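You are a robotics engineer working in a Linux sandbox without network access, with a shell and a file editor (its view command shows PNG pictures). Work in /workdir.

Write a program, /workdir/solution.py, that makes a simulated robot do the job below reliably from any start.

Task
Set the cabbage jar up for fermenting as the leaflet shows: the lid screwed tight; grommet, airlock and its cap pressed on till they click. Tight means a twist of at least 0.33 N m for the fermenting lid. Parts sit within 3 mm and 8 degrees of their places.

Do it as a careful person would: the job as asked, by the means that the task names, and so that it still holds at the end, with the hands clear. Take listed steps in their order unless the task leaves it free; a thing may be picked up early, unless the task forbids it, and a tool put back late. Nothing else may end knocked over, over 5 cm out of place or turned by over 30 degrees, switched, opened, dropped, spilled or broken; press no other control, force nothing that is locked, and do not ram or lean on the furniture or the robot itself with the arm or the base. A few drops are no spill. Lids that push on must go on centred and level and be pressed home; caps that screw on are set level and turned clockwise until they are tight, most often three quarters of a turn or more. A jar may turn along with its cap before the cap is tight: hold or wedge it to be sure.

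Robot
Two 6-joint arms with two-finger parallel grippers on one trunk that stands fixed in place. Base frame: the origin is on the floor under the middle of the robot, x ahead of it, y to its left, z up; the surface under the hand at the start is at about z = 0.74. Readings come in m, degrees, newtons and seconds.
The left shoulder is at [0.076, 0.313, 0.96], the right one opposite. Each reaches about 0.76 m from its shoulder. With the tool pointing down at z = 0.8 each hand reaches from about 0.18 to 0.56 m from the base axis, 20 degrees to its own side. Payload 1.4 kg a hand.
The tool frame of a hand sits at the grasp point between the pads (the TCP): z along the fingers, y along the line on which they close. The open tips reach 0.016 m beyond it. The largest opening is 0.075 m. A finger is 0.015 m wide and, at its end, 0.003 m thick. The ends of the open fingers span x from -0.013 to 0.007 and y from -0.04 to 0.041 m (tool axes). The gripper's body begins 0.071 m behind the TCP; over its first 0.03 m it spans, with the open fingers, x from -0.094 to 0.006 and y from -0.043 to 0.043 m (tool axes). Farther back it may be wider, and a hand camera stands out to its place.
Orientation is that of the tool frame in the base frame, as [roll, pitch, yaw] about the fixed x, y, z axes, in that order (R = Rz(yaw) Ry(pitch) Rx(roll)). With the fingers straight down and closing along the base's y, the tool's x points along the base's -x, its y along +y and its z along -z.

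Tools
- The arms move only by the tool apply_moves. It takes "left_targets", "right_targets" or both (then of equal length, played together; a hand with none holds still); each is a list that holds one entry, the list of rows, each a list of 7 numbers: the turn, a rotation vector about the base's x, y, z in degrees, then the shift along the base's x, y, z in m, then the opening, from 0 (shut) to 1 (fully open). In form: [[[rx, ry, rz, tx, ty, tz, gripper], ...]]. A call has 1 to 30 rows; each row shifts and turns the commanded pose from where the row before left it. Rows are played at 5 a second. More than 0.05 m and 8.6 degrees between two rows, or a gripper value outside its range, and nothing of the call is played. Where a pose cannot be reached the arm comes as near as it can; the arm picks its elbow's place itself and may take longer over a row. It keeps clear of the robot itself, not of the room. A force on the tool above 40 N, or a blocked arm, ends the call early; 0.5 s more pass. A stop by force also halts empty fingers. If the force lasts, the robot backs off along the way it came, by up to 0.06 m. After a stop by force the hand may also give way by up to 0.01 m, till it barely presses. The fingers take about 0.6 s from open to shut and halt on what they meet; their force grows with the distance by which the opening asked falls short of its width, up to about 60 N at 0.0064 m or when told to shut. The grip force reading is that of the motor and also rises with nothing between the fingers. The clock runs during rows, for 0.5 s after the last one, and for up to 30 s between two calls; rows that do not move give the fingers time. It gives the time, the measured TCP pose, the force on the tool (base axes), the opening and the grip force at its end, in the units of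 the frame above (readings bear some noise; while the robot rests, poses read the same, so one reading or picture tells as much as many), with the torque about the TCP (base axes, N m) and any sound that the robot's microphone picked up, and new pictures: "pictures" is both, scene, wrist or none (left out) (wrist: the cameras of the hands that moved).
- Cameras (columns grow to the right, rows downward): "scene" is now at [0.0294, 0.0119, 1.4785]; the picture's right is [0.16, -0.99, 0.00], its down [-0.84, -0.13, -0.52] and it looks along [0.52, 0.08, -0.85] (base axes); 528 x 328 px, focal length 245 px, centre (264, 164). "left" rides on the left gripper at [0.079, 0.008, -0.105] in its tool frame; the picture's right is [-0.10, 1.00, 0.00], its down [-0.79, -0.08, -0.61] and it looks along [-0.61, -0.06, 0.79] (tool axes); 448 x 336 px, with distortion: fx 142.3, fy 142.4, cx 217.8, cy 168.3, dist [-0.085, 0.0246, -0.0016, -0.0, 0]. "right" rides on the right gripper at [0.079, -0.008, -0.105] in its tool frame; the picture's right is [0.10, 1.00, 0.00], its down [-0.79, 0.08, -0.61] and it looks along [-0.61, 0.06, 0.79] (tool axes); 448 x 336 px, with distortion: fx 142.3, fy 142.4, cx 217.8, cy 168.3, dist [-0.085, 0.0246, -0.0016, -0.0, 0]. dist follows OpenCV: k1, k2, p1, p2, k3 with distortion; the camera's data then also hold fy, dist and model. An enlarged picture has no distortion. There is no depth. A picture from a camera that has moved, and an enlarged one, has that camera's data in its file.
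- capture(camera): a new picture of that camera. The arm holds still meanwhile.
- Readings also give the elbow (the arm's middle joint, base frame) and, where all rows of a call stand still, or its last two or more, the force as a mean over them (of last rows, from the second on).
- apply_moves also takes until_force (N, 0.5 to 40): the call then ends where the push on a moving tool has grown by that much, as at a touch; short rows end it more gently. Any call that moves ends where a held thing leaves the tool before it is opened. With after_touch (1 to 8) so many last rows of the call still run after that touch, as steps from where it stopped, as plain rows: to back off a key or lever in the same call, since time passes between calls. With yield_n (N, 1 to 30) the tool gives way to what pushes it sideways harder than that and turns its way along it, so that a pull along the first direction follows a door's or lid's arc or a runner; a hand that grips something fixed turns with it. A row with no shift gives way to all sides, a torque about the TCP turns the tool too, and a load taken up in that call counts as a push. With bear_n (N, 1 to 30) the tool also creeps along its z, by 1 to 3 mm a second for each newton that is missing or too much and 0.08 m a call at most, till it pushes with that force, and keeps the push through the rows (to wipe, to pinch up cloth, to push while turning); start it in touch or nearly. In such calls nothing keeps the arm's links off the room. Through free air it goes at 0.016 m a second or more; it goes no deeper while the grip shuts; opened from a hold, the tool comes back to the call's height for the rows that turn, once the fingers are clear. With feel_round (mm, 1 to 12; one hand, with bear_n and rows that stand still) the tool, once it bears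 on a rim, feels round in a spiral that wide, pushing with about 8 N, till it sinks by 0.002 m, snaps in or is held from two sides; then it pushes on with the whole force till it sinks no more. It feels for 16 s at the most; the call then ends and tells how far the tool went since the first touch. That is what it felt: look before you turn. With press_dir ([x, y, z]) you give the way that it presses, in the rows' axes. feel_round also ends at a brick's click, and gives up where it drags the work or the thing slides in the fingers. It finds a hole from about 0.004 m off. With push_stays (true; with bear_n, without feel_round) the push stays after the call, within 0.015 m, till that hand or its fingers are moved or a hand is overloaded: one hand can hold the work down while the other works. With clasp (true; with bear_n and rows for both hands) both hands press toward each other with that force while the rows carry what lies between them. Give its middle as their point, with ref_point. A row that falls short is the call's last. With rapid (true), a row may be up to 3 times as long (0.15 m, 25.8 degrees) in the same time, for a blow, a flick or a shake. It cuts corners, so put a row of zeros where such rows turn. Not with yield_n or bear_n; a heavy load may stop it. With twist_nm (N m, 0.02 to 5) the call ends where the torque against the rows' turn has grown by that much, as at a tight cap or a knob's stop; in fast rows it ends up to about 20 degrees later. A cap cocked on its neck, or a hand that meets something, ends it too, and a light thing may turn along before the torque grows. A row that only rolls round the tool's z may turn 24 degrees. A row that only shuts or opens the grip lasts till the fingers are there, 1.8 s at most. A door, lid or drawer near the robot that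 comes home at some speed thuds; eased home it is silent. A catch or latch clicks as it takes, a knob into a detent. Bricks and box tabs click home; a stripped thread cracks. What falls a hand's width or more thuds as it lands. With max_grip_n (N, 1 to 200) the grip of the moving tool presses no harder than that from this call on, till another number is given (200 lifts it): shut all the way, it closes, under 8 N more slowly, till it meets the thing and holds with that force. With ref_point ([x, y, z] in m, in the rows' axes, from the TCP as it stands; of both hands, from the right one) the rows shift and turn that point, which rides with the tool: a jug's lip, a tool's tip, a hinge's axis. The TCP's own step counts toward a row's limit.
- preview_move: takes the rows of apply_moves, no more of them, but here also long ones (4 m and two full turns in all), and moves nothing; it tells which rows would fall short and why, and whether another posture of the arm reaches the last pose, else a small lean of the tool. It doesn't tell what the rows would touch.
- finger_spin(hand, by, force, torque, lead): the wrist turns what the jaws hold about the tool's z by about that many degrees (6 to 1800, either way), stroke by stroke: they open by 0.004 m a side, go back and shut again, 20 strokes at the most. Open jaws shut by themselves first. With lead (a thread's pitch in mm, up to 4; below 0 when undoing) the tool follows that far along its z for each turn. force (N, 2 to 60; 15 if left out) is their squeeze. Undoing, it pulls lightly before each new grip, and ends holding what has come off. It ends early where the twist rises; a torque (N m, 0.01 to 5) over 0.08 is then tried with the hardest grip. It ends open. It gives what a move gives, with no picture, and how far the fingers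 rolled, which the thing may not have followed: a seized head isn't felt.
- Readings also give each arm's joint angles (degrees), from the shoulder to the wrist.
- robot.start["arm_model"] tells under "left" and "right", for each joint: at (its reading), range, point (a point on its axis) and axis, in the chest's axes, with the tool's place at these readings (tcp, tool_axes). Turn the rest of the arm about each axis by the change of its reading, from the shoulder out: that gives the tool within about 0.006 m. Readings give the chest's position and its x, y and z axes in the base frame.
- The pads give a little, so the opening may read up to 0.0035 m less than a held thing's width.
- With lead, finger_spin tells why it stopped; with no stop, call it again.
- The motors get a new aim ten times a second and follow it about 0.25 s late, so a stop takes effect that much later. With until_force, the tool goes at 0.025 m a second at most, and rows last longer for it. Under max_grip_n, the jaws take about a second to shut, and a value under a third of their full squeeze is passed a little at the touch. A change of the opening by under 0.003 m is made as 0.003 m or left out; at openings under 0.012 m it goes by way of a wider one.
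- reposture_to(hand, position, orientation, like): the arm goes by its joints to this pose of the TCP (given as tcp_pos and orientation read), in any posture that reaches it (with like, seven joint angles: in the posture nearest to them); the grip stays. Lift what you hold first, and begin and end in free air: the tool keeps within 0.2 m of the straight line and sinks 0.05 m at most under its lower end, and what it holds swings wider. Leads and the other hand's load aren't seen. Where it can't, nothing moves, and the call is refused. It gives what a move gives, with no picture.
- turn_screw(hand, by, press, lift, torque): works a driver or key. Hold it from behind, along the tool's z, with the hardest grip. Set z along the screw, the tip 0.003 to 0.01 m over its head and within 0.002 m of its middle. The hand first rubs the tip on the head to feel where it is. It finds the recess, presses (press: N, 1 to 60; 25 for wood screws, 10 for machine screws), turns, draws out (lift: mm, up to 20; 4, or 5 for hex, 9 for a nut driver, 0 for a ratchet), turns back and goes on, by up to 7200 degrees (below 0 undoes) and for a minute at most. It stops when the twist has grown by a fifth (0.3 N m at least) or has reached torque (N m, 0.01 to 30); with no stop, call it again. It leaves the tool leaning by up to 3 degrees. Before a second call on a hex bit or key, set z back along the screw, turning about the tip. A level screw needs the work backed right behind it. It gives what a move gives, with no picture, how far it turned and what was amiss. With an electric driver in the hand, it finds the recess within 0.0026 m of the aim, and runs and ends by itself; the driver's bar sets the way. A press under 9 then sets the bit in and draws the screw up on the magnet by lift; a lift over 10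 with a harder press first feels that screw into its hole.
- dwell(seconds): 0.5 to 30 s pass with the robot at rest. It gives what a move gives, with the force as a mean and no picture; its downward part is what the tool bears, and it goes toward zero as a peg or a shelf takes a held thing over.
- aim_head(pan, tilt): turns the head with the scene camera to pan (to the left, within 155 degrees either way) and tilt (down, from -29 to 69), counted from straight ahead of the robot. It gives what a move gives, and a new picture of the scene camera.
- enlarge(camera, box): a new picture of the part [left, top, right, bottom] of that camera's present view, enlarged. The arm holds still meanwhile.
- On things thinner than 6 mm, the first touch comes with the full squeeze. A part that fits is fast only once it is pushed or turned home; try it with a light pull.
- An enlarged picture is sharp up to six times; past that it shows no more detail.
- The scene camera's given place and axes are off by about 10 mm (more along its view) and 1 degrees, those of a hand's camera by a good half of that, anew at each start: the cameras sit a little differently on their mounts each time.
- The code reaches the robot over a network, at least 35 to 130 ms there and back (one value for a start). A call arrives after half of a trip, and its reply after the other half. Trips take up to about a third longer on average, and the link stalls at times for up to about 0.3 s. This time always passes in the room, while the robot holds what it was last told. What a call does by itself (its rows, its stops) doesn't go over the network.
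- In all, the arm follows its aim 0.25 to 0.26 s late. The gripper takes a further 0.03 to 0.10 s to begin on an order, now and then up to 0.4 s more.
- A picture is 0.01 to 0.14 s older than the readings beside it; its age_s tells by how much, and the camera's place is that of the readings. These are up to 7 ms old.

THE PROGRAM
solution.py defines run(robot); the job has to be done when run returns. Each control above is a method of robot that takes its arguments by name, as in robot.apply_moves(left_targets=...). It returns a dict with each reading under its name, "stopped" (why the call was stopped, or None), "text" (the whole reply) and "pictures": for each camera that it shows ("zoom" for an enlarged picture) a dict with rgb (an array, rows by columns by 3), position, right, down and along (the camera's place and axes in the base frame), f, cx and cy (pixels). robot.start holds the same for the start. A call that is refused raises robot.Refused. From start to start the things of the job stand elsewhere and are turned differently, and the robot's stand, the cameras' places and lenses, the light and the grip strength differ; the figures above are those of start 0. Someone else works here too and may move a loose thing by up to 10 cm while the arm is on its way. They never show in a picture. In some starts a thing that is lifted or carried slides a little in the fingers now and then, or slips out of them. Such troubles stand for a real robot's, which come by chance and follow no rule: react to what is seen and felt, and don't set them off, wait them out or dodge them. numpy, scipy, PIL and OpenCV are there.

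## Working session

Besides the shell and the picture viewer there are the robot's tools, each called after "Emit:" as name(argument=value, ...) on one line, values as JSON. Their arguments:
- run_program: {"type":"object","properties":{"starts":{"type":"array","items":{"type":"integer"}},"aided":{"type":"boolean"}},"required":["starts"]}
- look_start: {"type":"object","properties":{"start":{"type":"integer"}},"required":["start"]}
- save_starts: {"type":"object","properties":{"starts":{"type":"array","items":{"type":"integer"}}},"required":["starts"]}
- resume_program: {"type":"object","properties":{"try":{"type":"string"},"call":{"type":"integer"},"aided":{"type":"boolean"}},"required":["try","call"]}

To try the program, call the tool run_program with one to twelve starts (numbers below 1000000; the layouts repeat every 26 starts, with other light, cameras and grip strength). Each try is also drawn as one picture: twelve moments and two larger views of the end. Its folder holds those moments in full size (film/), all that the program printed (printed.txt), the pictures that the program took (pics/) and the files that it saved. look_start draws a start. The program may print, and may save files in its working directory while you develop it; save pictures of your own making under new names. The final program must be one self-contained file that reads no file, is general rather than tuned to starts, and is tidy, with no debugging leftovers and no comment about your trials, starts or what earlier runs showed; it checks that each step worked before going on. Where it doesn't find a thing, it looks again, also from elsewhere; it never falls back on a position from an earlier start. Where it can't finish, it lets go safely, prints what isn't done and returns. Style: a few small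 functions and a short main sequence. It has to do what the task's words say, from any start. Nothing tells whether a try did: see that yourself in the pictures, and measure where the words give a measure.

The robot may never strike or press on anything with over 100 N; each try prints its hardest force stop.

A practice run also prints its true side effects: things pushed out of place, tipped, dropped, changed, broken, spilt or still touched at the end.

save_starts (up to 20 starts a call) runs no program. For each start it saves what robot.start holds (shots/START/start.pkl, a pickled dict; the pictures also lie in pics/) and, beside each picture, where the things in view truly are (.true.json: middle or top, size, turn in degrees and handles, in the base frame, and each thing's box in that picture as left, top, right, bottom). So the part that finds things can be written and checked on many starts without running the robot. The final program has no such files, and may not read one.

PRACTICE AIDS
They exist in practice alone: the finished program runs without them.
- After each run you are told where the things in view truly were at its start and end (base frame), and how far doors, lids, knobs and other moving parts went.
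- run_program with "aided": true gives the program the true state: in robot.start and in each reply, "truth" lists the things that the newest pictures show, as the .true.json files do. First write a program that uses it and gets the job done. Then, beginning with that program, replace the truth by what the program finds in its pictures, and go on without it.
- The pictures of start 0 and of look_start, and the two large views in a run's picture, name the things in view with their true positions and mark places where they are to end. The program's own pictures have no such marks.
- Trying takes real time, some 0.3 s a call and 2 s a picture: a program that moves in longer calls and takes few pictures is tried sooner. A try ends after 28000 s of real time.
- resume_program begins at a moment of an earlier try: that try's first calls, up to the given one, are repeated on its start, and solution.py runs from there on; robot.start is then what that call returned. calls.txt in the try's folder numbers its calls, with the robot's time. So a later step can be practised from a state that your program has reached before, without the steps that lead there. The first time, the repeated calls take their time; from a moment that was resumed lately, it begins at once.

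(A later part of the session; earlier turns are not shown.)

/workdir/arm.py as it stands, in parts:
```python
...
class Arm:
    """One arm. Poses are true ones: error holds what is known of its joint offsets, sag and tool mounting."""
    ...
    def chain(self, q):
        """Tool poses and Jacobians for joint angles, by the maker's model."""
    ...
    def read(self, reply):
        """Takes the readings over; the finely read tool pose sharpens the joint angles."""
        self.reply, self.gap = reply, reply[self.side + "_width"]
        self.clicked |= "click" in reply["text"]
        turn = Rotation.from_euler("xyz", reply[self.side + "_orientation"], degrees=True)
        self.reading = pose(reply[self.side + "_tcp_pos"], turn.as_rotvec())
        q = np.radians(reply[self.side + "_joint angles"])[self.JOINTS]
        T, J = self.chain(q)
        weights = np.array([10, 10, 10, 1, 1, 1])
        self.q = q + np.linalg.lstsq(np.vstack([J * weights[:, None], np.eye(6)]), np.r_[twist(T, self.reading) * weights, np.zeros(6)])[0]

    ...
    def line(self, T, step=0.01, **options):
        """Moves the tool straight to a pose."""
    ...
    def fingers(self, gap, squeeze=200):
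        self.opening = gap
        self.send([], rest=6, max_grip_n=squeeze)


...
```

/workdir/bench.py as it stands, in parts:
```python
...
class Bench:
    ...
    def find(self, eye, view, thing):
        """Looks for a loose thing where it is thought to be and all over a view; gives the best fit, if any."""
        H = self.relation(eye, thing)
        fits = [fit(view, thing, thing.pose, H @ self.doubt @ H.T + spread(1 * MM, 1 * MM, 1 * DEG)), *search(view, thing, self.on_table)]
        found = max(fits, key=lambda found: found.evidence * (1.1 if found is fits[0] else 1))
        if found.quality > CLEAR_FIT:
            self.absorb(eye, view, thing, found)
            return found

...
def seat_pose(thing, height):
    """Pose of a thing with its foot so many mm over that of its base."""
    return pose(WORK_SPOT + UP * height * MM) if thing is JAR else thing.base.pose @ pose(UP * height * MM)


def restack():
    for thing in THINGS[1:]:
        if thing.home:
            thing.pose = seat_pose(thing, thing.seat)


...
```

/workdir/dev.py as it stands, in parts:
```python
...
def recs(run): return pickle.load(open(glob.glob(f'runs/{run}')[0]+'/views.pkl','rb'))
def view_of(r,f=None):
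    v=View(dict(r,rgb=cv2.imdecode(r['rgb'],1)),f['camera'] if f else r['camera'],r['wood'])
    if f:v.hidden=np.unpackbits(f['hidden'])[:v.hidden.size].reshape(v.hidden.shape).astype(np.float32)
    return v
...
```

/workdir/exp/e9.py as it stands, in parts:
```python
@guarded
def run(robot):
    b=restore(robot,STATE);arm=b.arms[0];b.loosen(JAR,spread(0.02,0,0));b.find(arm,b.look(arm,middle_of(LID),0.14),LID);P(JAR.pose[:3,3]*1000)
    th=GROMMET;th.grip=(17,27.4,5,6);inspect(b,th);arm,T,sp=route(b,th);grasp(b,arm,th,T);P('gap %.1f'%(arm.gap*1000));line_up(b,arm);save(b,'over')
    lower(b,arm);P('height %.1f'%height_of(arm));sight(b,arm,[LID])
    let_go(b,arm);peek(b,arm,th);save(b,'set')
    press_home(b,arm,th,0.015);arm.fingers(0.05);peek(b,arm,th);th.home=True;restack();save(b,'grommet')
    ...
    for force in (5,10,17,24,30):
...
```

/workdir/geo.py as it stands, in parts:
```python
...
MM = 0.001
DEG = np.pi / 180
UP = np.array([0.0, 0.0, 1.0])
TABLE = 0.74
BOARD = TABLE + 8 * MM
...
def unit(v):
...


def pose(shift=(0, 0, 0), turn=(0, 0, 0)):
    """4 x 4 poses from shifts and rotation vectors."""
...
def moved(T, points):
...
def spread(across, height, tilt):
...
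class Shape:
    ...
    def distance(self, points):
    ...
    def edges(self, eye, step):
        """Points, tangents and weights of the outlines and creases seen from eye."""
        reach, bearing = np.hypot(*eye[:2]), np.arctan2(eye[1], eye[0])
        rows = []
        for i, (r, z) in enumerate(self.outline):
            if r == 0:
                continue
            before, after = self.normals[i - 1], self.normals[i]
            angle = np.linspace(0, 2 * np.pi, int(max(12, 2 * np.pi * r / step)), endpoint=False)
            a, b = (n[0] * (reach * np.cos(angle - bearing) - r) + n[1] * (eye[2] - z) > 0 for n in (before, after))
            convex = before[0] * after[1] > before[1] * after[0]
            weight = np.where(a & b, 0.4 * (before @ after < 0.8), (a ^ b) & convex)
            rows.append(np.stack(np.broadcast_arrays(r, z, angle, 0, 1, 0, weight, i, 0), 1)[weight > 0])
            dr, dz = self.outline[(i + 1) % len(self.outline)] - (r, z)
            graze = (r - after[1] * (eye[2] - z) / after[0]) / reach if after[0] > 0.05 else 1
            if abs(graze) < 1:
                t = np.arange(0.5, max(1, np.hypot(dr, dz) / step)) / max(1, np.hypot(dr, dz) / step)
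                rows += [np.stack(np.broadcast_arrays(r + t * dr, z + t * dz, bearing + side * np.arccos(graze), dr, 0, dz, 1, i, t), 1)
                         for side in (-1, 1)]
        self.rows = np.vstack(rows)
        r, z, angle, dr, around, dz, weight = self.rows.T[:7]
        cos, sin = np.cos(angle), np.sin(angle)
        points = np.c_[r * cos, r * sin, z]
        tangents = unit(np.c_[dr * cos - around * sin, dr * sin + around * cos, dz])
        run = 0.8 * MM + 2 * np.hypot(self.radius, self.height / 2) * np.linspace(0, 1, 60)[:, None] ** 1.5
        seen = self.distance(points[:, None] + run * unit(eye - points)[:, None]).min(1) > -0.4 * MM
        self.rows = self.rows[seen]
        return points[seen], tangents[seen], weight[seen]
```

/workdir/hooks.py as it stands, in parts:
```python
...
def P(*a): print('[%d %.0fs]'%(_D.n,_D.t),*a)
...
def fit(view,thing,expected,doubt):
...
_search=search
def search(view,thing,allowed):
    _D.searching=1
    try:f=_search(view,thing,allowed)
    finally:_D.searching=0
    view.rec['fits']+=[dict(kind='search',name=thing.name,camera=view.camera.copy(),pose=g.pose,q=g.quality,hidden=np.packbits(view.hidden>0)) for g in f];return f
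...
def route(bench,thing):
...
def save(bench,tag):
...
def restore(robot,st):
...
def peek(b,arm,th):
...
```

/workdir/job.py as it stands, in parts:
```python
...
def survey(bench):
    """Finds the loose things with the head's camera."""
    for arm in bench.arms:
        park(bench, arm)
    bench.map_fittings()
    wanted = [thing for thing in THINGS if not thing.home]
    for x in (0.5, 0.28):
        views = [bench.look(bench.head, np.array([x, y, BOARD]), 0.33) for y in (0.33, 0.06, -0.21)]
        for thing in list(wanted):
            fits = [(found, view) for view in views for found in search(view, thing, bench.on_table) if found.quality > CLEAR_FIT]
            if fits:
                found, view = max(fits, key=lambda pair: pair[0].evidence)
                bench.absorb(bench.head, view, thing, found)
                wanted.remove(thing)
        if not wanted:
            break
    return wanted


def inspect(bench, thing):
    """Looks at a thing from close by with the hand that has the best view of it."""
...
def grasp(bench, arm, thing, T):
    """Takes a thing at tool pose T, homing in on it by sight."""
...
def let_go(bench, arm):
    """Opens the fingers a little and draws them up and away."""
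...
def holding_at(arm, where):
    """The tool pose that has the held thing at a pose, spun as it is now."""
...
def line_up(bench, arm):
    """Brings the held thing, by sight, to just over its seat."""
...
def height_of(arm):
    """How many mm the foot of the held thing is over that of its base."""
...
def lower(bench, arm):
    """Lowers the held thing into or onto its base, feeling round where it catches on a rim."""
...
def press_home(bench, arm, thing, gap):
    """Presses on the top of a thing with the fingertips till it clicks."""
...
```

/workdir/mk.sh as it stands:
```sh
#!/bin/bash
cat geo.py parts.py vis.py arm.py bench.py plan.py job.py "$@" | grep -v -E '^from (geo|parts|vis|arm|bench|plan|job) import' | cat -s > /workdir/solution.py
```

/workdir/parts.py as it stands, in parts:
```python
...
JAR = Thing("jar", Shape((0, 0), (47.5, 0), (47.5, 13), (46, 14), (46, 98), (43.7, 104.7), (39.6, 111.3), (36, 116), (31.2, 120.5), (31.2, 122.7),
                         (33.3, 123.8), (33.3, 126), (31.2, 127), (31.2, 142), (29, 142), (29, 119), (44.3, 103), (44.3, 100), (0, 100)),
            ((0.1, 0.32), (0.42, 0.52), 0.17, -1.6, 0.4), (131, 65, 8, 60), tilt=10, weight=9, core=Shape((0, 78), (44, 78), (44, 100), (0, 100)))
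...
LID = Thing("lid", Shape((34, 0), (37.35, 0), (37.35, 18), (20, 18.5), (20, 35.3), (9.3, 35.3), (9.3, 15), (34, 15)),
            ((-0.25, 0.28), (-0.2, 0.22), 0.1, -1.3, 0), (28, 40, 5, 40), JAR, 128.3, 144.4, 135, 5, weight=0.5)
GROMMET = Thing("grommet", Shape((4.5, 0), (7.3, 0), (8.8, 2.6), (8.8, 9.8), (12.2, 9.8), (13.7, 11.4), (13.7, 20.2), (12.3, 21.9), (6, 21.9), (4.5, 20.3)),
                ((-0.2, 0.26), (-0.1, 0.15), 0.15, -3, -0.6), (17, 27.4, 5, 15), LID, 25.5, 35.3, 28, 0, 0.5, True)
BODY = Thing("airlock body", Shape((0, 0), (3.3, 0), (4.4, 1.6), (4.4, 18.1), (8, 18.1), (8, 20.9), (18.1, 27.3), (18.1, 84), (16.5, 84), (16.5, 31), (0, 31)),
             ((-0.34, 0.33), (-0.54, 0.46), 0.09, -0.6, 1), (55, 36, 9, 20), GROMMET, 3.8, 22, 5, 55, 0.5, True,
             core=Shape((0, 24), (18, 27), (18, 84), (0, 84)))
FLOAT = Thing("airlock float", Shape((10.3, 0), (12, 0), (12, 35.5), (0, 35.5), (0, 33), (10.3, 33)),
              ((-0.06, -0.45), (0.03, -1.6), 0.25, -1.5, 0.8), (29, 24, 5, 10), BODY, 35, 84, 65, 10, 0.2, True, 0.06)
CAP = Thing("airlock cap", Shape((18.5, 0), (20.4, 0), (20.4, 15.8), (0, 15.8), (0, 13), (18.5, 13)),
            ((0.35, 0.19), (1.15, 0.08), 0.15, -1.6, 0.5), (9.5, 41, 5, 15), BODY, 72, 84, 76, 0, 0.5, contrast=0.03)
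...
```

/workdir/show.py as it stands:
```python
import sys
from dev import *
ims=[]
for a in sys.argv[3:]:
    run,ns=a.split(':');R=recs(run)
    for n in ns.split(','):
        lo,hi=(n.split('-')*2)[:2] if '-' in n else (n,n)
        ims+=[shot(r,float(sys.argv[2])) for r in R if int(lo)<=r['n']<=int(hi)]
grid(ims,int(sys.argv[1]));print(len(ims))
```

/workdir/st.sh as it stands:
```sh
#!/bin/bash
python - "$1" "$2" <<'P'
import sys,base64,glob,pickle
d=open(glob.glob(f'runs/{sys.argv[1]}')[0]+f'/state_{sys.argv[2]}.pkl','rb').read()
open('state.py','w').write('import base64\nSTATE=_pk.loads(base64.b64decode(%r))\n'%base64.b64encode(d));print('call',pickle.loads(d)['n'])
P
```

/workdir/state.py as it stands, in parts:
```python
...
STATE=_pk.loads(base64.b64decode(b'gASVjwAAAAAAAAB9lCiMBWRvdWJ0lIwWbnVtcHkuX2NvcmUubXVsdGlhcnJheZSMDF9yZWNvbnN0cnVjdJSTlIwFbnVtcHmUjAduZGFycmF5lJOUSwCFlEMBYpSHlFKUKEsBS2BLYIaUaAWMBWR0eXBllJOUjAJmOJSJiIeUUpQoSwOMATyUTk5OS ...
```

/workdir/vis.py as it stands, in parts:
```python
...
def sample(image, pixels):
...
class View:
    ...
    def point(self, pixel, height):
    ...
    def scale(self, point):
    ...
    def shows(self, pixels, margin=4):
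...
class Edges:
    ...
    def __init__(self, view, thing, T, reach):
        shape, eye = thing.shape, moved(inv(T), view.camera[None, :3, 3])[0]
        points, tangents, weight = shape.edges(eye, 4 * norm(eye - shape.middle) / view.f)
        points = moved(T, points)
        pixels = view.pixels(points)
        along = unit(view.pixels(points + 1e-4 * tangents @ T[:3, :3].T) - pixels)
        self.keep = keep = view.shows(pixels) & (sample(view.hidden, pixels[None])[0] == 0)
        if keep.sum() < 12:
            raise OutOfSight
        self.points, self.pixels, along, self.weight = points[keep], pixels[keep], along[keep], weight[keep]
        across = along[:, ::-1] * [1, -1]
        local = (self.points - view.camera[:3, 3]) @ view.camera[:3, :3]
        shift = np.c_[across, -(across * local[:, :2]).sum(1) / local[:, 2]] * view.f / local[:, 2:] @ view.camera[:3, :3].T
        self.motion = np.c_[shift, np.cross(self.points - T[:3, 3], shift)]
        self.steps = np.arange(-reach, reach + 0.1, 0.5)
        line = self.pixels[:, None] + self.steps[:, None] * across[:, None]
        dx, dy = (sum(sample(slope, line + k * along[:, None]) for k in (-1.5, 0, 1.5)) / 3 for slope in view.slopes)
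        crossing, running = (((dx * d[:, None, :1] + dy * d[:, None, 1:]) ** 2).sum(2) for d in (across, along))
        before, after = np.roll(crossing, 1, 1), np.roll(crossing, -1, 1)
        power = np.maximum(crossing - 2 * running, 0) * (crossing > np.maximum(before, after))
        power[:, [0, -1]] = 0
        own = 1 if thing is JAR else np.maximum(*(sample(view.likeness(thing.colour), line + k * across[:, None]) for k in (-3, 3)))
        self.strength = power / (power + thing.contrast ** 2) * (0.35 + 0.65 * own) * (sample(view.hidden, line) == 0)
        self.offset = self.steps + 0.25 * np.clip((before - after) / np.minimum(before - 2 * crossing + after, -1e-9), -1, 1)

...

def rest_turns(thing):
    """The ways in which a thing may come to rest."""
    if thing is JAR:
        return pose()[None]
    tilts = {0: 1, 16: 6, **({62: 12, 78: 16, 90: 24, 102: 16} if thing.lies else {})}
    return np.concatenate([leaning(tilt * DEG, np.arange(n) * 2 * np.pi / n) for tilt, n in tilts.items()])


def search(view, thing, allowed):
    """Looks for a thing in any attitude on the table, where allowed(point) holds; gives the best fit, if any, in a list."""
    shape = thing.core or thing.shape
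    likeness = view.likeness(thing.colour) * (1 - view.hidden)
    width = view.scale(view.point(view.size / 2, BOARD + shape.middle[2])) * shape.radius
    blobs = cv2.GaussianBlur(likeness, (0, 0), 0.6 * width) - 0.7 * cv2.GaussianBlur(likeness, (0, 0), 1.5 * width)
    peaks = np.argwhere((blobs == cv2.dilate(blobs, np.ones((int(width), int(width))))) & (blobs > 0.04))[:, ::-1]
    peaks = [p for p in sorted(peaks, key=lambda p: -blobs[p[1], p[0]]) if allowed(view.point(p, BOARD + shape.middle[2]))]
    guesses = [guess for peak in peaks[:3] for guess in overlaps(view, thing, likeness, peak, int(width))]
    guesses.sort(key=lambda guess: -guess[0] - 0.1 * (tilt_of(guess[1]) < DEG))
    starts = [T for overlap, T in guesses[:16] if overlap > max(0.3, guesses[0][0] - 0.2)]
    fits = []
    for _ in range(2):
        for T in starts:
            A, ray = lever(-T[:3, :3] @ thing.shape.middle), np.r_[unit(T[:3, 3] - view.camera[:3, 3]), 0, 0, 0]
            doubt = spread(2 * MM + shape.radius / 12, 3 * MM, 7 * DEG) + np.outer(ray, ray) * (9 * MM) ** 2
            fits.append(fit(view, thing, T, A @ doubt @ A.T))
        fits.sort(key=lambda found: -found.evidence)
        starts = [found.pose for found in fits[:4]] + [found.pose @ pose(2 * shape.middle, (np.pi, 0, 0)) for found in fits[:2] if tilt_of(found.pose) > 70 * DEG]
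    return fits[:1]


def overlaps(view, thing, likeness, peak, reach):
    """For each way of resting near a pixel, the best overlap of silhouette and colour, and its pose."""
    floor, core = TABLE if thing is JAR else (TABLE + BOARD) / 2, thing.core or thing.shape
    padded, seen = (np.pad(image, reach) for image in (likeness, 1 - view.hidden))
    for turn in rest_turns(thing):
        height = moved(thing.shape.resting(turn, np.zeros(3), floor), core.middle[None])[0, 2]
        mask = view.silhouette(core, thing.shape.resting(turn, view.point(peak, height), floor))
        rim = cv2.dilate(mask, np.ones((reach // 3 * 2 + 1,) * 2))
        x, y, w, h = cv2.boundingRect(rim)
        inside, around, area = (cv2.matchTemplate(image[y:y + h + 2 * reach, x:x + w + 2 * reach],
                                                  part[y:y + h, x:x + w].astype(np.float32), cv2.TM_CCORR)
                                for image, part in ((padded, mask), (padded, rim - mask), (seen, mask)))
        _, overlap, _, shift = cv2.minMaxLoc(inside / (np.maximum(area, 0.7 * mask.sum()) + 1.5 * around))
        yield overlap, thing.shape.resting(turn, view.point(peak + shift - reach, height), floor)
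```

View /workdir/pics/a.png

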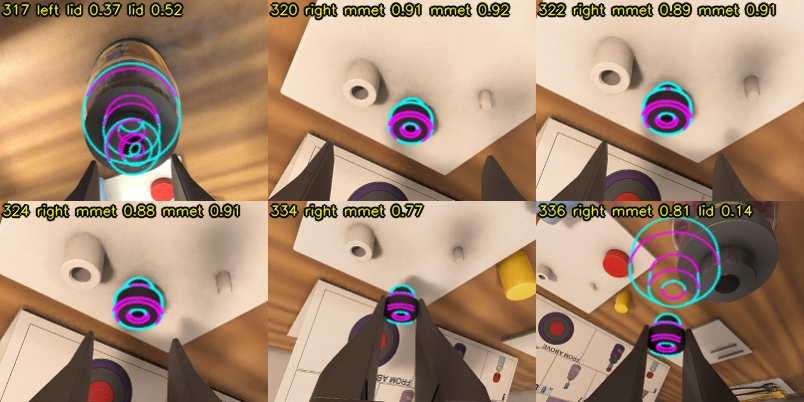

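```bash
cd /workdir && python - <<'E'
s=open('vis.py').read()
s=s.replace('''def rest_turns(thing):
    """The ways in which a thing may come to rest."""
    if thing is JAR:
        return pose()[None]
''','''def rest_turns(thing):
    """The ways in which a thing may come to rest on the table."""
''')
s=s.replace('''def search(view, thing, allowed):
    """Looks for a thing in any attitude on the table, where allowed(point) holds; gives the best fit, if any, in a list."""
    shape = thing.core or thing.shape
    likeness = view.likeness(thing.colour) * (1 - view.hidden)
    width = view.scale(view.point(view.size / 2, BOARD + shape.middle[2])) * shape.radius
''','''def search(view, thing, allowed, level=None):
    """Looks where allowed(point) holds for a thing, upright at a level or anyhow on the table; gives a list of the best fit, if any."""
    shape = thing.core or thing.shape
    floor, turns = (level, pose()[None]) if level else ((TABLE + BOARD) / 2, rest_turns(thing))
    likeness = view.likeness(thing.colour) * (1 - view.hidden)
    width = np.clip(view.scale(view.point(view.size / 2, floor + shape.middle[2])) * shape.radius, 3, 100)
''')
s=s.replace("allowed(view.point(p, BOARD + shape.middle[2]))","allowed(view.point(p, floor + shape.middle[2]))")
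s=s.replace("overlaps(view, thing, likeness, peak, int(width))]","overlaps(view, thing, turns, floor, peak, int(width))]")
s=s.replace('''def overlaps(view, thing, likeness, peak, reach):''','''def overlaps(view, thing, turns, floor, peak, reach):''')
s=s.replace('''    floor, core = TABLE if thing is JAR else (TABLE + BOARD) / 2, thing.core or thing.shape
''','''    core, likeness = thing.core or thing.shape, view.likeness(thing.colour) * (1 - view.hidden)
''')
s=s.replace("for turn in rest_turns(thing):","for turn in turns:")
open('vis.py','w').write(s)
s=open('bench.py').read()
s=s.replace('''        fits = [fit(view, thing, thing.pose, H @ self.doubt @ H.T + spread(1 * MM, 1 * MM, 1 * DEG)), *search(view, thing, self.on_table)]
''','''        fits = [fit(view, thing, thing.pose, H @ self.doubt @ H.T + spread(1 * MM, 1 * MM, 1 * DEG)), *search(view, thing, self.on_table, level_of(thing))]
''')
s=s.replace('''def restack():''','''def level_of(thing):
    """The height of a thing's foot, if it is the jar or sits on it."""
    if thing is JAR:
        return TABLE
    if thing.pose is not None and thing.pose[2, 3] > TABLE + 0.08:
        return thing.pose[2, 3]


def restack():''')
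open('bench.py','w').write(s)
s=open('job.py').read()
s=s.replace("search(view, thing, bench.on_table)","search(view, thing, bench.on_table, TABLE if thing is JAR else None)")
open('job.py','w').write(s)
s=open('hooks.py').read()
s=s.replace("def search(view,thing,allowed):","def search(view,thing,allowed,level=None):").replace("_search(view,thing,allowed)","_search(view,thing,allowed,level)")
open('hooks.py','w').write(s)
E
python - <<'E'
from dev import *
for n in (0,5):
    r=recs('023_start0')[n];v=view_of(r,r['fits'][-1])
    for f in search(v,LID,lambda p:True,0.868):print(f.quality,f.pose[:3,3]*1000)
E
./mk.sh hooks.py state.py exp/e9.py
```

```text
0.7526236572518468 [279.68 -28.58 869.82]
0.7734436177594007 [278.89 -26.15 868.63]
```

Emit:
resume_program(try="022_start0", call=316, aided=true)

```text
start 0: the program ran to its end; ended at 552 s after 98 calls; force stops 0; side effects: none; picture: runs/024_start0/film.png
truly, at the start (base frame, m): cabbage jar middle [0.425, 0.108, 0.811], turned 18.0 degrees; press disc middle [0.42, 0.219, 0.768], turned 166.0 degrees; stoneware weight middle [0.543, 0.213, 0.764], turned -166.0 degrees; sealing ring middle [0.447, 0.31, 0.76], turned -90.0 degrees; airlock float middle [0.504, 0.02, 0.758], turned 168.0 degrees; fermenting lid middle [0.552, 0.31, 0.766], turned -90.0 degrees; rubber grommet middle [0.56, -0.066, 0.759], turned -40.0 degrees; airlock body middle [0.401, -0.137, 0.765], turned -102.0 degrees; airlock cap middle [0.445, -0.037, 0.756], turned 62.0 degrees; red hose plug middle [0.438, -0.441, 0.756], turned 5.0 degrees; green hose plug middle [0.438, -0.401, 0.756], turned -15.0 degrees; red hose plug middle [0.438, -0.479, 0.756], turned -19.0 degrees; green hose plug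 middle [0.438, -0.363, 0.756], turned 10.0 degrees; black hose plug middle [0.438, 0.583, 0.756], turned -37.0 degrees; black hose plug middle [0.438, 0.621, 0.756], turned 36.0 degrees; long hose board middle [0.552, -0.46, 0.744], turned -90.0 degrees
truly, at the end (base frame, m): cabbage jar middle [0.274, -0.029, 0.811], turned -65.0 degrees; stoneware weight middle [0.274, -0.031, 0.86], turned 98.0 degrees; airlock float middle [0.504, 0.02, 0.758], turned 168.0 degrees; fermenting lid middle [0.274, -0.029, 0.886], turned 135.0 degrees; rubber grommet middle [0.274, -0.029, 0.905], turned -20.0 degrees; airlock body middle [0.274, -0.029, 0.94], turned -88.0 degrees; airlock cap middle [0.445, -0.037, 0.756], turned 62.0 degrees; black hose plug middle [0.438, 0.583, 0.756], turned -37.0 degrees; black hose plug middle [0.438, 0.621, 0.756], turned 36.0 degrees; jar weight board middle [0.502, 0.27, 0.748], turned -90.0 degrees; yellow hose plug middle [0.438, 0.659, 0.756], turned -13.0 degrees; airlock board middle [0.502, -0.07, 0.753], turned -90.0 degrees; yellow hose plug middle [0.438, 0.697, 0.756], turned 13.0 degrees; black hose middle [0.542, 0.602, 0.753]; short hose board middle [0.552, 0.64, 0.744], turned -90.0 degrees; yellow hose middle [0.575, 0.678, 0.752]
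0.7 deg tilt 0.8 off [-0.9 -0.1 27.2] mid [-0.6 -0.2] TRUE grommet rel [-1.0  1.0] foot 156 tilt 1 yaw -20 jar [274.0 -29.0 811.0] yaw -65
[351 474s] TRUE grommet rel [0.0 0.0] foot 155 tilt 0 yaw -20 jar [274.0 -29.0 811.0] yaw -65
[351 474s] peek grommet q 0.77 [-0.7 -0.5 28.5] tilt 1.3
[351 474s] SAVED set
[359 483s] press 3 tip 24.3 [0.6, 0.7, 10.0] False
[360 484s] press 10 tip 24.7 [1.0, 1.2, 8.1] False
[361 485s] press 17 tip 24.1 [0.6, 1.7, 12.0] False
[362 486s]    >> apply_moves heard: snap
[362 486s] press 24 tip 22.9 [1.3, 2.8, 16.5] False
[363 488s] press 30 tip 22.5 [1.3, 0.7, 17.2] False
[366 491s] TRUE grommet rel [0.0 0.0] foot 154 tilt 0 yaw -20 jar [274.0 -29.0 811.0] yaw -65
[366 491s] peek grommet q 0.89 [-1.2 -4.7 28.1] tilt 2.2
[366 491s] SAVED grommet
[368 496s]   see right airlock body q 0.78 step 6.0 err [ 3.0 -2.1 -5.4] tilt 90.6/90
[368 496s] route airlock body right tilt 75 q [17.2 60.1 67.1 66.8 81.1 31.6] spare None 0.2s
[376 513s] gap 34.7
[376 513s] SAVED held
[378 515s] sight airlock body q 0.68 moved [ 1.0 -0.2 -1.0] 0.2 deg tilt 90.6
[380 520s] sight airlock body q 0.83 moved [-0.2 -0.0  2.0] 2.7 deg tilt 2.5 off [-3.0  0.2 53.4] mid [-3.0 -1.6] TRUE airlock body rel [-3.0 -2.0] foot 209 tilt 2 yaw -88 jar [274.0 -29.0 811.0] yaw -65
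[388 527s] sight airlock body q 0.88 moved [-0.1 -0.2  0.3] 0.4 deg tilt 1.0 off [-3.2 -1.4 27.0] mid [-2.4 -0.9] TRUE airlock body rel [-3.0 -2.0] foot 181 tilt 2 yaw -87 jar [274.0 -29.0 811.0] yaw -65
[395 532s] sight airlock body q 0.89 moved [ 0.1 -0.1 -0.2] 0.1 deg tilt 1.4 off [-0.5  0.8 32.8] mid [-1.2  0.3] TRUE airlock body rel [-2.0  1.0] foot 188 tilt 1 yaw -87 jar [274.0 -29.0 811.0] yaw -65
[402 538s] SAVED over2
[404 541s] height 4.3
[405 541s] sight airlock body q 0.54 moved [ 0.4  0.3 -0.5] 0.8 deg tilt 0.8 off [-0.3  0.7  4.8] mid [0.3 1.1] TRUE airlock body rel [0.0 1.0] foot 160 tilt 1 yaw -87 jar [274.0 -29.0 811.0] yaw -65
[405 541s] SAVED in
[406 543s] 5 height 3.6 [-1.6, -2.6, 6.7] False 0.0343
[407 544s] 10 height 2.5 [-3.1, -3.7, 9.0] False 0.0343
[408 545s] 17 height 1.8 [2.0, 0.8, 8.5] False 0.0343
[409 546s] 24 height -3.8 [-1.0, -0.3, 14.2] False 0.0343
[410 547s]    >> apply_moves heard: snap
[410 547s] 30 height -8.0 [-0.4, -0.2, 17.2] False 0.0347
[414 552s] TRUE airlock body rel [0.0 0.0] foot 158 tilt 0 yaw -88 jar [274.0 -29.0 811.0] yaw -65
[414 552s] peek airlock body q 0.42 [ 0.9 -2.3 -1.7] tilt 3.1
[414 552s] SAVED body
[414 552s] real 171 s, 21 views
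```

```bash
cd /workdir && head -16 runs/024_start0/printed.txt | cut -c1-220; python show.py 4 0.55 024_start0:345-366,378-414
```

```text
[317 0s]   see left lid q 0.74 step 23.8 err [ 6.6  0.3 -0.1] tilt 0.1/0
[317 0s] [280.4 -28.7 739.9]
[320 439s]   see right grommet q 0.90 step 7.7 err [ 3.5 -3.8 -2.4] tilt 1.0/0
[320 439s] route grommet right tilt 24 q [24.0 61.1 59.3 37.2 86.7 -2.2] spare None 0.5s
[332 455s] gap 24.2
[334 457s] sight grommet q 0.82 moved [-2.2  0.2  1.8] 0.7 deg tilt 2.0
[336 460s]   see right lid q 0.60 step 0.3 err [ 6.6  0.1 -0.1] tilt 0.1/0
[336 460s] sight grommet q 0.84 moved [-0.8  0.1  1.2] 0.1 deg tilt 0.2 off [-0.6  1.4 73.5] mid [-0.4  1.4] TRUE grommet rel [-2.0  1.0] foot 203 tilt 1 yaw -21 jar [274.0 -29.0 811.0] yaw -65
[339 463s] sight grommet q 0.88 moved [ 1.0 -0.1 -1.3] 0.2 deg tilt 1.0 off [-2.6 -2.4 47.2] mid [-2.3 -2.2] TRUE grommet rel [-3.0 -1.0] foot 176 tilt 1 yaw -20 jar [274.0 -29.0 811.0] yaw -65
[343 466s] sight grommet q 0.90 moved [ 0.2  0.0 -0.3] 0.1 deg tilt 0.1 off [-0.1  0.0 39.9] mid [0.1 0.0] TRUE grommet rel [0.0 1.0] foot 168 tilt 1 yaw -20 jar [274.0 -29.0 811.0] yaw -65
[344 467s] SAVED over
[346 469s] height 27.1
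[347 469s] sight grommet q 0.63 moved [ 0.1  0.2 -0.1] 0.7 deg tilt 0.8 off [-0.9 -0.1 27.2] mid [-0.6 -0.2] TRUE grommet rel [-1.0  1.0] foot 156 tilt 1 yaw -20 jar [274.0 -29.0 811.0] yaw -65
[351 474s] TRUE grommet rel [0.0 0.0] foot 155 tilt 0 yaw -20 jar [274.0 -29.0 811.0] yaw -65
[351 474s] peek grommet q 0.77 [-0.7 -0.5 28.5] tilt 1.3
[351 474s] SAVED set
10
```

View /workdir/pics/a.png

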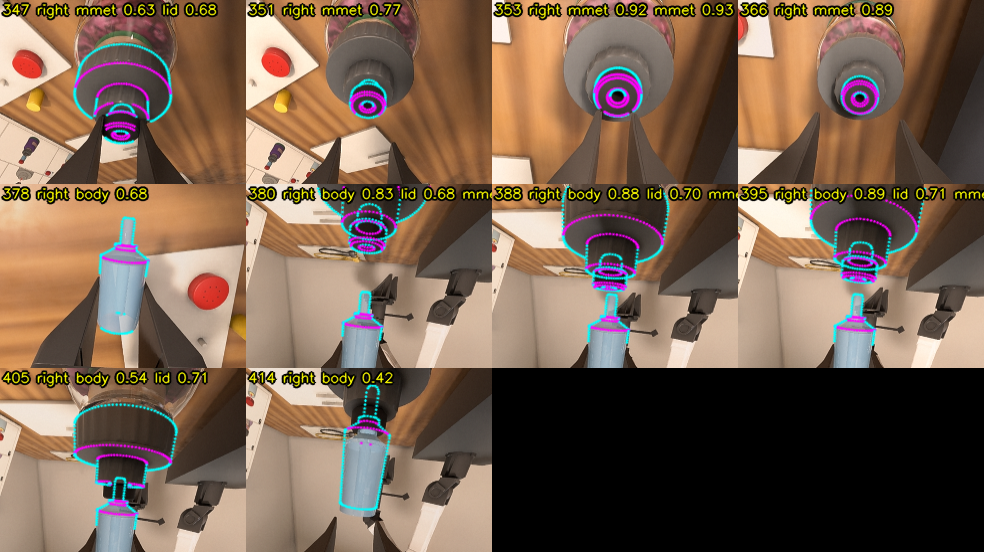

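```bash
cd /workdir && python - <<'E'
s=open('geo.py').read()
a=s.index("        self.rows = np.vstack(rows)")
s=s[:a]+'''        r, z, angle, dr, around, dz, weight = np.vstack(rows).T
        cos, sin = np.cos(angle), np.sin(angle)
        points = np.c_[r * cos, r * sin, z]
        tangents = unit(np.c_[dr * cos - around * sin, dr * sin + around * cos, dz])
        seen = ~self.hides(points, eye)
        return points[seen], tangents[seen], weight[seen]

    def hides(self, points, eye):
        """Which points this shape hides from eye."""
        run = 0.8 * MM + 2 * np.hypot(self.radius, self.height / 2) * np.linspace(0, 1, 60)[:, None] ** 1.5
        return self.distance(points[:, None] + run * unit(eye - points)[:, None]).min(1) < -0.4 * MM

'''
s=s.replace("0, 1, 0, weight, i, 0), 1)","0, 1, 0, weight), 1)").replace("dr, 0, dz, 1, i, t), 1)","dr, 0, dz, 1), 1)")
open('geo.py','w').write(s)
s=open('vis.py').read()
s=s.replace('''        self.keep = keep = view.shows(pixels) & (sample(view.hidden, pixels[None])[0] == 0)
''','''        keep = view.shows(pixels) & (sample(view.hidden, pixels[None])[0] == 0)
        for other in (LID, GROMMET, CAP):
            if other.home and other is not thing:
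                keep &= ~other.shape.hides(moved(inv(other.pose), points), (inv(other.pose) @ view.camera)[:3, 3])
''')
s=s.replace('''        points = moved(T, points)
        pixels = view.pixels(points)
''','''        if len(points) < 12:
            raise OutOfSight
        points = moved(T, points)
        pixels = view.pixels(points)
''')
open('vis.py','w').write(s)
s=open('arm.py').read()
s=s.replace('''self.clicked |= "click" in reply["text"]''','''self.clicked |= any(sound in reply["text"].partition("heard:")[2] for sound in ("snap", "click"))''')
open('arm.py','w').write(s)
E
cat >> hooks.py <<'E'
LAGS=False
_follow=Arm.follow
def follow(s,path,push=None,**o):
    q0=s.q.copy();_follow(s,path,push,**o)
    if LAGS:
        f=UP*(s.held.weight if s.held else 0);lag=s.command-s.q-f@s.chain(s.q)[1][:3]/s.STIFFNESS
        P('F',' '.join('%5.2f/%5.2f/%5.2f|'%(a,b,c) for a,b,c in zip((path[-1]-q0)/DEG,(s.q-q0)/DEG,lag/DEG)))
Arm.follow=follow
E
cat > exp/e10.py <<'E'
@guarded
def run(robot):
    global LAGS
    b=restore(robot,STATE);arm=b.arms[1];th=BODY;LAGS=True;line_up(b,arm);LAGS=False
    lower(b,arm);P('height %.1f'%height_of(arm));arm.fingers(0,60);P(arm.gap,[k for k in arm.reply]);
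    for force in (10,20,30,40,50,60):
        try:arm.line(holding_at(arm,seat_pose(th,th.seat-2)),push=-UP*force,rest=2)
        except Setback:break
        P(force,'height %.1f'%height_of(arm),arm.reply[arm.side+'_contact_force'],arm.reply[arm.side+'_wrist_torque'],arm.clicked,(arm.command-arm.q)/DEG)
    let_go(b,arm);peek(b,arm,th);th.home=True;restack();save(b,'body')
    th=FLOAT;inspect(b,th);arm,T,sp=route(b,th);grasp(b,arm,th,T);P('gap %.1f'%(arm.gap*1000));line_up(b,arm);save(b,'over')
    lower(b,arm);P('height %.1f'%height_of(arm));let_go(b,arm);peek(b,arm,th);th.home=True;restack();save(b,'float')
    th=CAP;inspect(b,th);arm,T,sp=route(b,th);grasp(b,arm,th,T);P('gap %.1f'%(arm.gap*1000));line_up(b,arm);save(b,'over2')
    lower(b,arm);P('height %.1f'%height_of(arm));let_go(b,arm);peek(b,arm,th);save(b,'set')
    press_home(b,arm,th,0.012);arm.fingers(0.05);peek(b,arm,th)
E
./st.sh 024_start0 held && ./mk.sh hooks.py state.py exp/e10.py
```

```text
call 376
```

Emit:
resume_program(try="024_start0", call=376, aided=true)

```text
start 0: the program ran to its end; ended at 518 s after 4 calls; force stops 0; side effects: none; picture: runs/025_start0/film.png
truly, at the start (base frame, m): cabbage jar middle [0.425, 0.108, 0.811], turned 18.0 degrees; press disc middle [0.42, 0.219, 0.768], turned 166.0 degrees; stoneware weight middle [0.543, 0.213, 0.764], turned -166.0 degrees; sealing ring middle [0.447, 0.31, 0.76], turned -90.0 degrees; airlock float middle [0.504, 0.02, 0.758], turned 168.0 degrees; fermenting lid middle [0.552, 0.31, 0.766], turned -90.0 degrees; rubber grommet middle [0.56, -0.066, 0.759], turned -40.0 degrees; airlock body middle [0.401, -0.137, 0.765], turned -102.0 degrees; airlock cap middle [0.445, -0.037, 0.756],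 turned 62.0 degrees; red hose plug middle [0.438, -0.441, 0.756], turned 5.0 degrees; green hose plug middle [0.438, -0.401, 0.756], turned -15.0 degrees; red hose plug middle [0.438, -0.479, 0.756], turned -19.0 degrees; green hose plug middle [0.438, -0.363, 0.756], turned 10.0 degrees; black hose plug middle [0.438, 0.583, 0.756], turned -37.0 degrees; black hose plug middle [0.438, 0.621, 0.756], turned 36.0 degrees; long hose board middle [0.552, -0.46, 0.744], turned -90.0 degrees
truly, at the end (base frame, m): cabbage jar middle [0.274, -0.029, 0.811], turned -65.0 degrees; stoneware weight middle [0.274, -0.031, 0.86], turned 98.0 degrees; airlock float middle [0.504, 0.02, 0.758], turned 168.0 degrees; fermenting lid middle [0.274, -0.029, 0.886], turned 135.0 degrees; rubber grommet middle [0.274, -0.029, 0.905], turned -20.0 degrees; airlock body middle [0.462, -0.106, 0.766], turned 76.0 degrees; airlock cap middle [0.445, -0.037, 0.756], turned 62.0 degrees; airlock board middle [0.502, -0.07, 0.753], turned -90.0 degrees; black hose plug middle [0.438, 0.583, 0.756], turned -37.0 degrees; green hose plug middle [0.438, -0.363, 0.756], turned 10.0 degrees; black hose plug middle [0.438, 0.621, 0.756], turned 36.0 degrees; green hose plug middle [0.438, -0.401, 0.756], turned -15.0 degrees; jar weight board middle [0.502, 0.27, 0.748], turned -90.0 degrees; yellow hose plug middle [0.438, 0.659, 0.756], turned -13.0 degrees; green hose middle [0.576, -0.381, 0.752]; yellow hose plug middle [0.438, 0.697, 0.756], turned 13.0 degrees
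[377 515s] F -0.00/ 0.03/-0.08| -4.40/-3.62/-2.52| -2.36/-2.60/-0.59|  6.77/ 6.43/ 1.28|  0.00/-0.19/ 0.11| -0.00/ 0.04/ 0.07|
[378 515s] sight airlock body q 0.67 moved [ 1.0 -0.2 -0.9] 0.2 deg tilt 90.6
[379 517s]    >> apply_moves stopped in row 6 (right hand): the held thing left the tool; the commanded pose is now the measured one
;LAGS=False
                                                           ~~~~~~~^^^^^^^
  File "solution.py", line 982, in line_up
    carry(bench, arm, seat_pose(thing, thing.release), (thing.entry - thing.release + 30) * MM)
    ~~~~~^^^^^^^^^^^^^^^^^^^^^^^^^^^^^^^^^^^^^^^^^^^^^^^^^^^^^^^^^^^^^^^^^^^^^^^^^^^^^^^^^^^^^^
  File "solution.py", line 971, in carry
    travel(bench, arm, raised(T[cost.argmin(), 0], rise))
    ~~~~~~^^^^^^^^^^^^^^^^^^^^^^^^^^^^^^^^^^^^^^^^^^^^^^^
  File "solution.py", line 824, in travel
    arm.follow(paths[best])
    ~~~~~~~~~~^^^^^^^^^^^^^
  File "solution.py", line 1143, in follow
    q0=s.q.copy();_follow(s,path,push,**o)
                  ~~~~~~~^^^^^^^^^^^^^^^^^
  File "solution.py", line 512, in follow
    raise Setback(self.stop)
<run_path>.Setback: stopped in row 6 (right hand): the held thing left the tool; the commanded pose is now the measured one

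[380 518s] real 87 s, 1 views
```

```bash
cd /workdir && head -44 runs/025_start0/printed.txt | cut -c1-330
```

```text
[377 515s] F -0.00/ 0.03/-0.08| -4.40/-3.62/-2.52| -2.36/-2.60/-0.59|  6.77/ 6.43/ 1.28|  0.00/-0.19/ 0.11| -0.00/ 0.04/ 0.07|
[378 515s] sight airlock body q 0.67 moved [ 1.0 -0.2 -0.9] 0.2 deg tilt 90.6
[379 517s]    >> apply_moves stopped in row 6 (right hand): the held thing left the tool; the commanded pose is now the measured one
;LAGS=False
                                                           ~~~~~~~^^^^^^^
  File "solution.py", line 982, in line_up
    carry(bench, arm, seat_pose(thing, thing.release), (thing.entry - thing.release + 30) * MM)
    ~~~~~^^^^^^^^^^^^^^^^^^^^^^^^^^^^^^^^^^^^^^^^^^^^^^^^^^^^^^^^^^^^^^^^^^^^^^^^^^^^^^^^^^^^^^
  File "solution.py", line 971, in carry
    travel(bench, arm, raised(T[cost.argmin(), 0], rise))
    ~~~~~~^^^^^^^^^^^^^^^^^^^^^^^^^^^^^^^^^^^^^^^^^^^^^^^
  File "solution.py", line 824, in travel
    arm.follow(paths[best])
    ~~~~~~~~~~^^^^^^^^^^^^^
  File "solution.py", line 1143, in follow
    q0=s.q.copy();_follow(s,path,push,**o)
                  ~~~~~~~^^^^^^^^^^^^^^^^^
  File "solution.py", line 512, in follow
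    raise Setback(self.stop)
<run_path>.Setback: stopped in row 6 (right hand): the held thing left the tool; the commanded pose is now the measured one

[380 518s] real 87 s, 1 views
```

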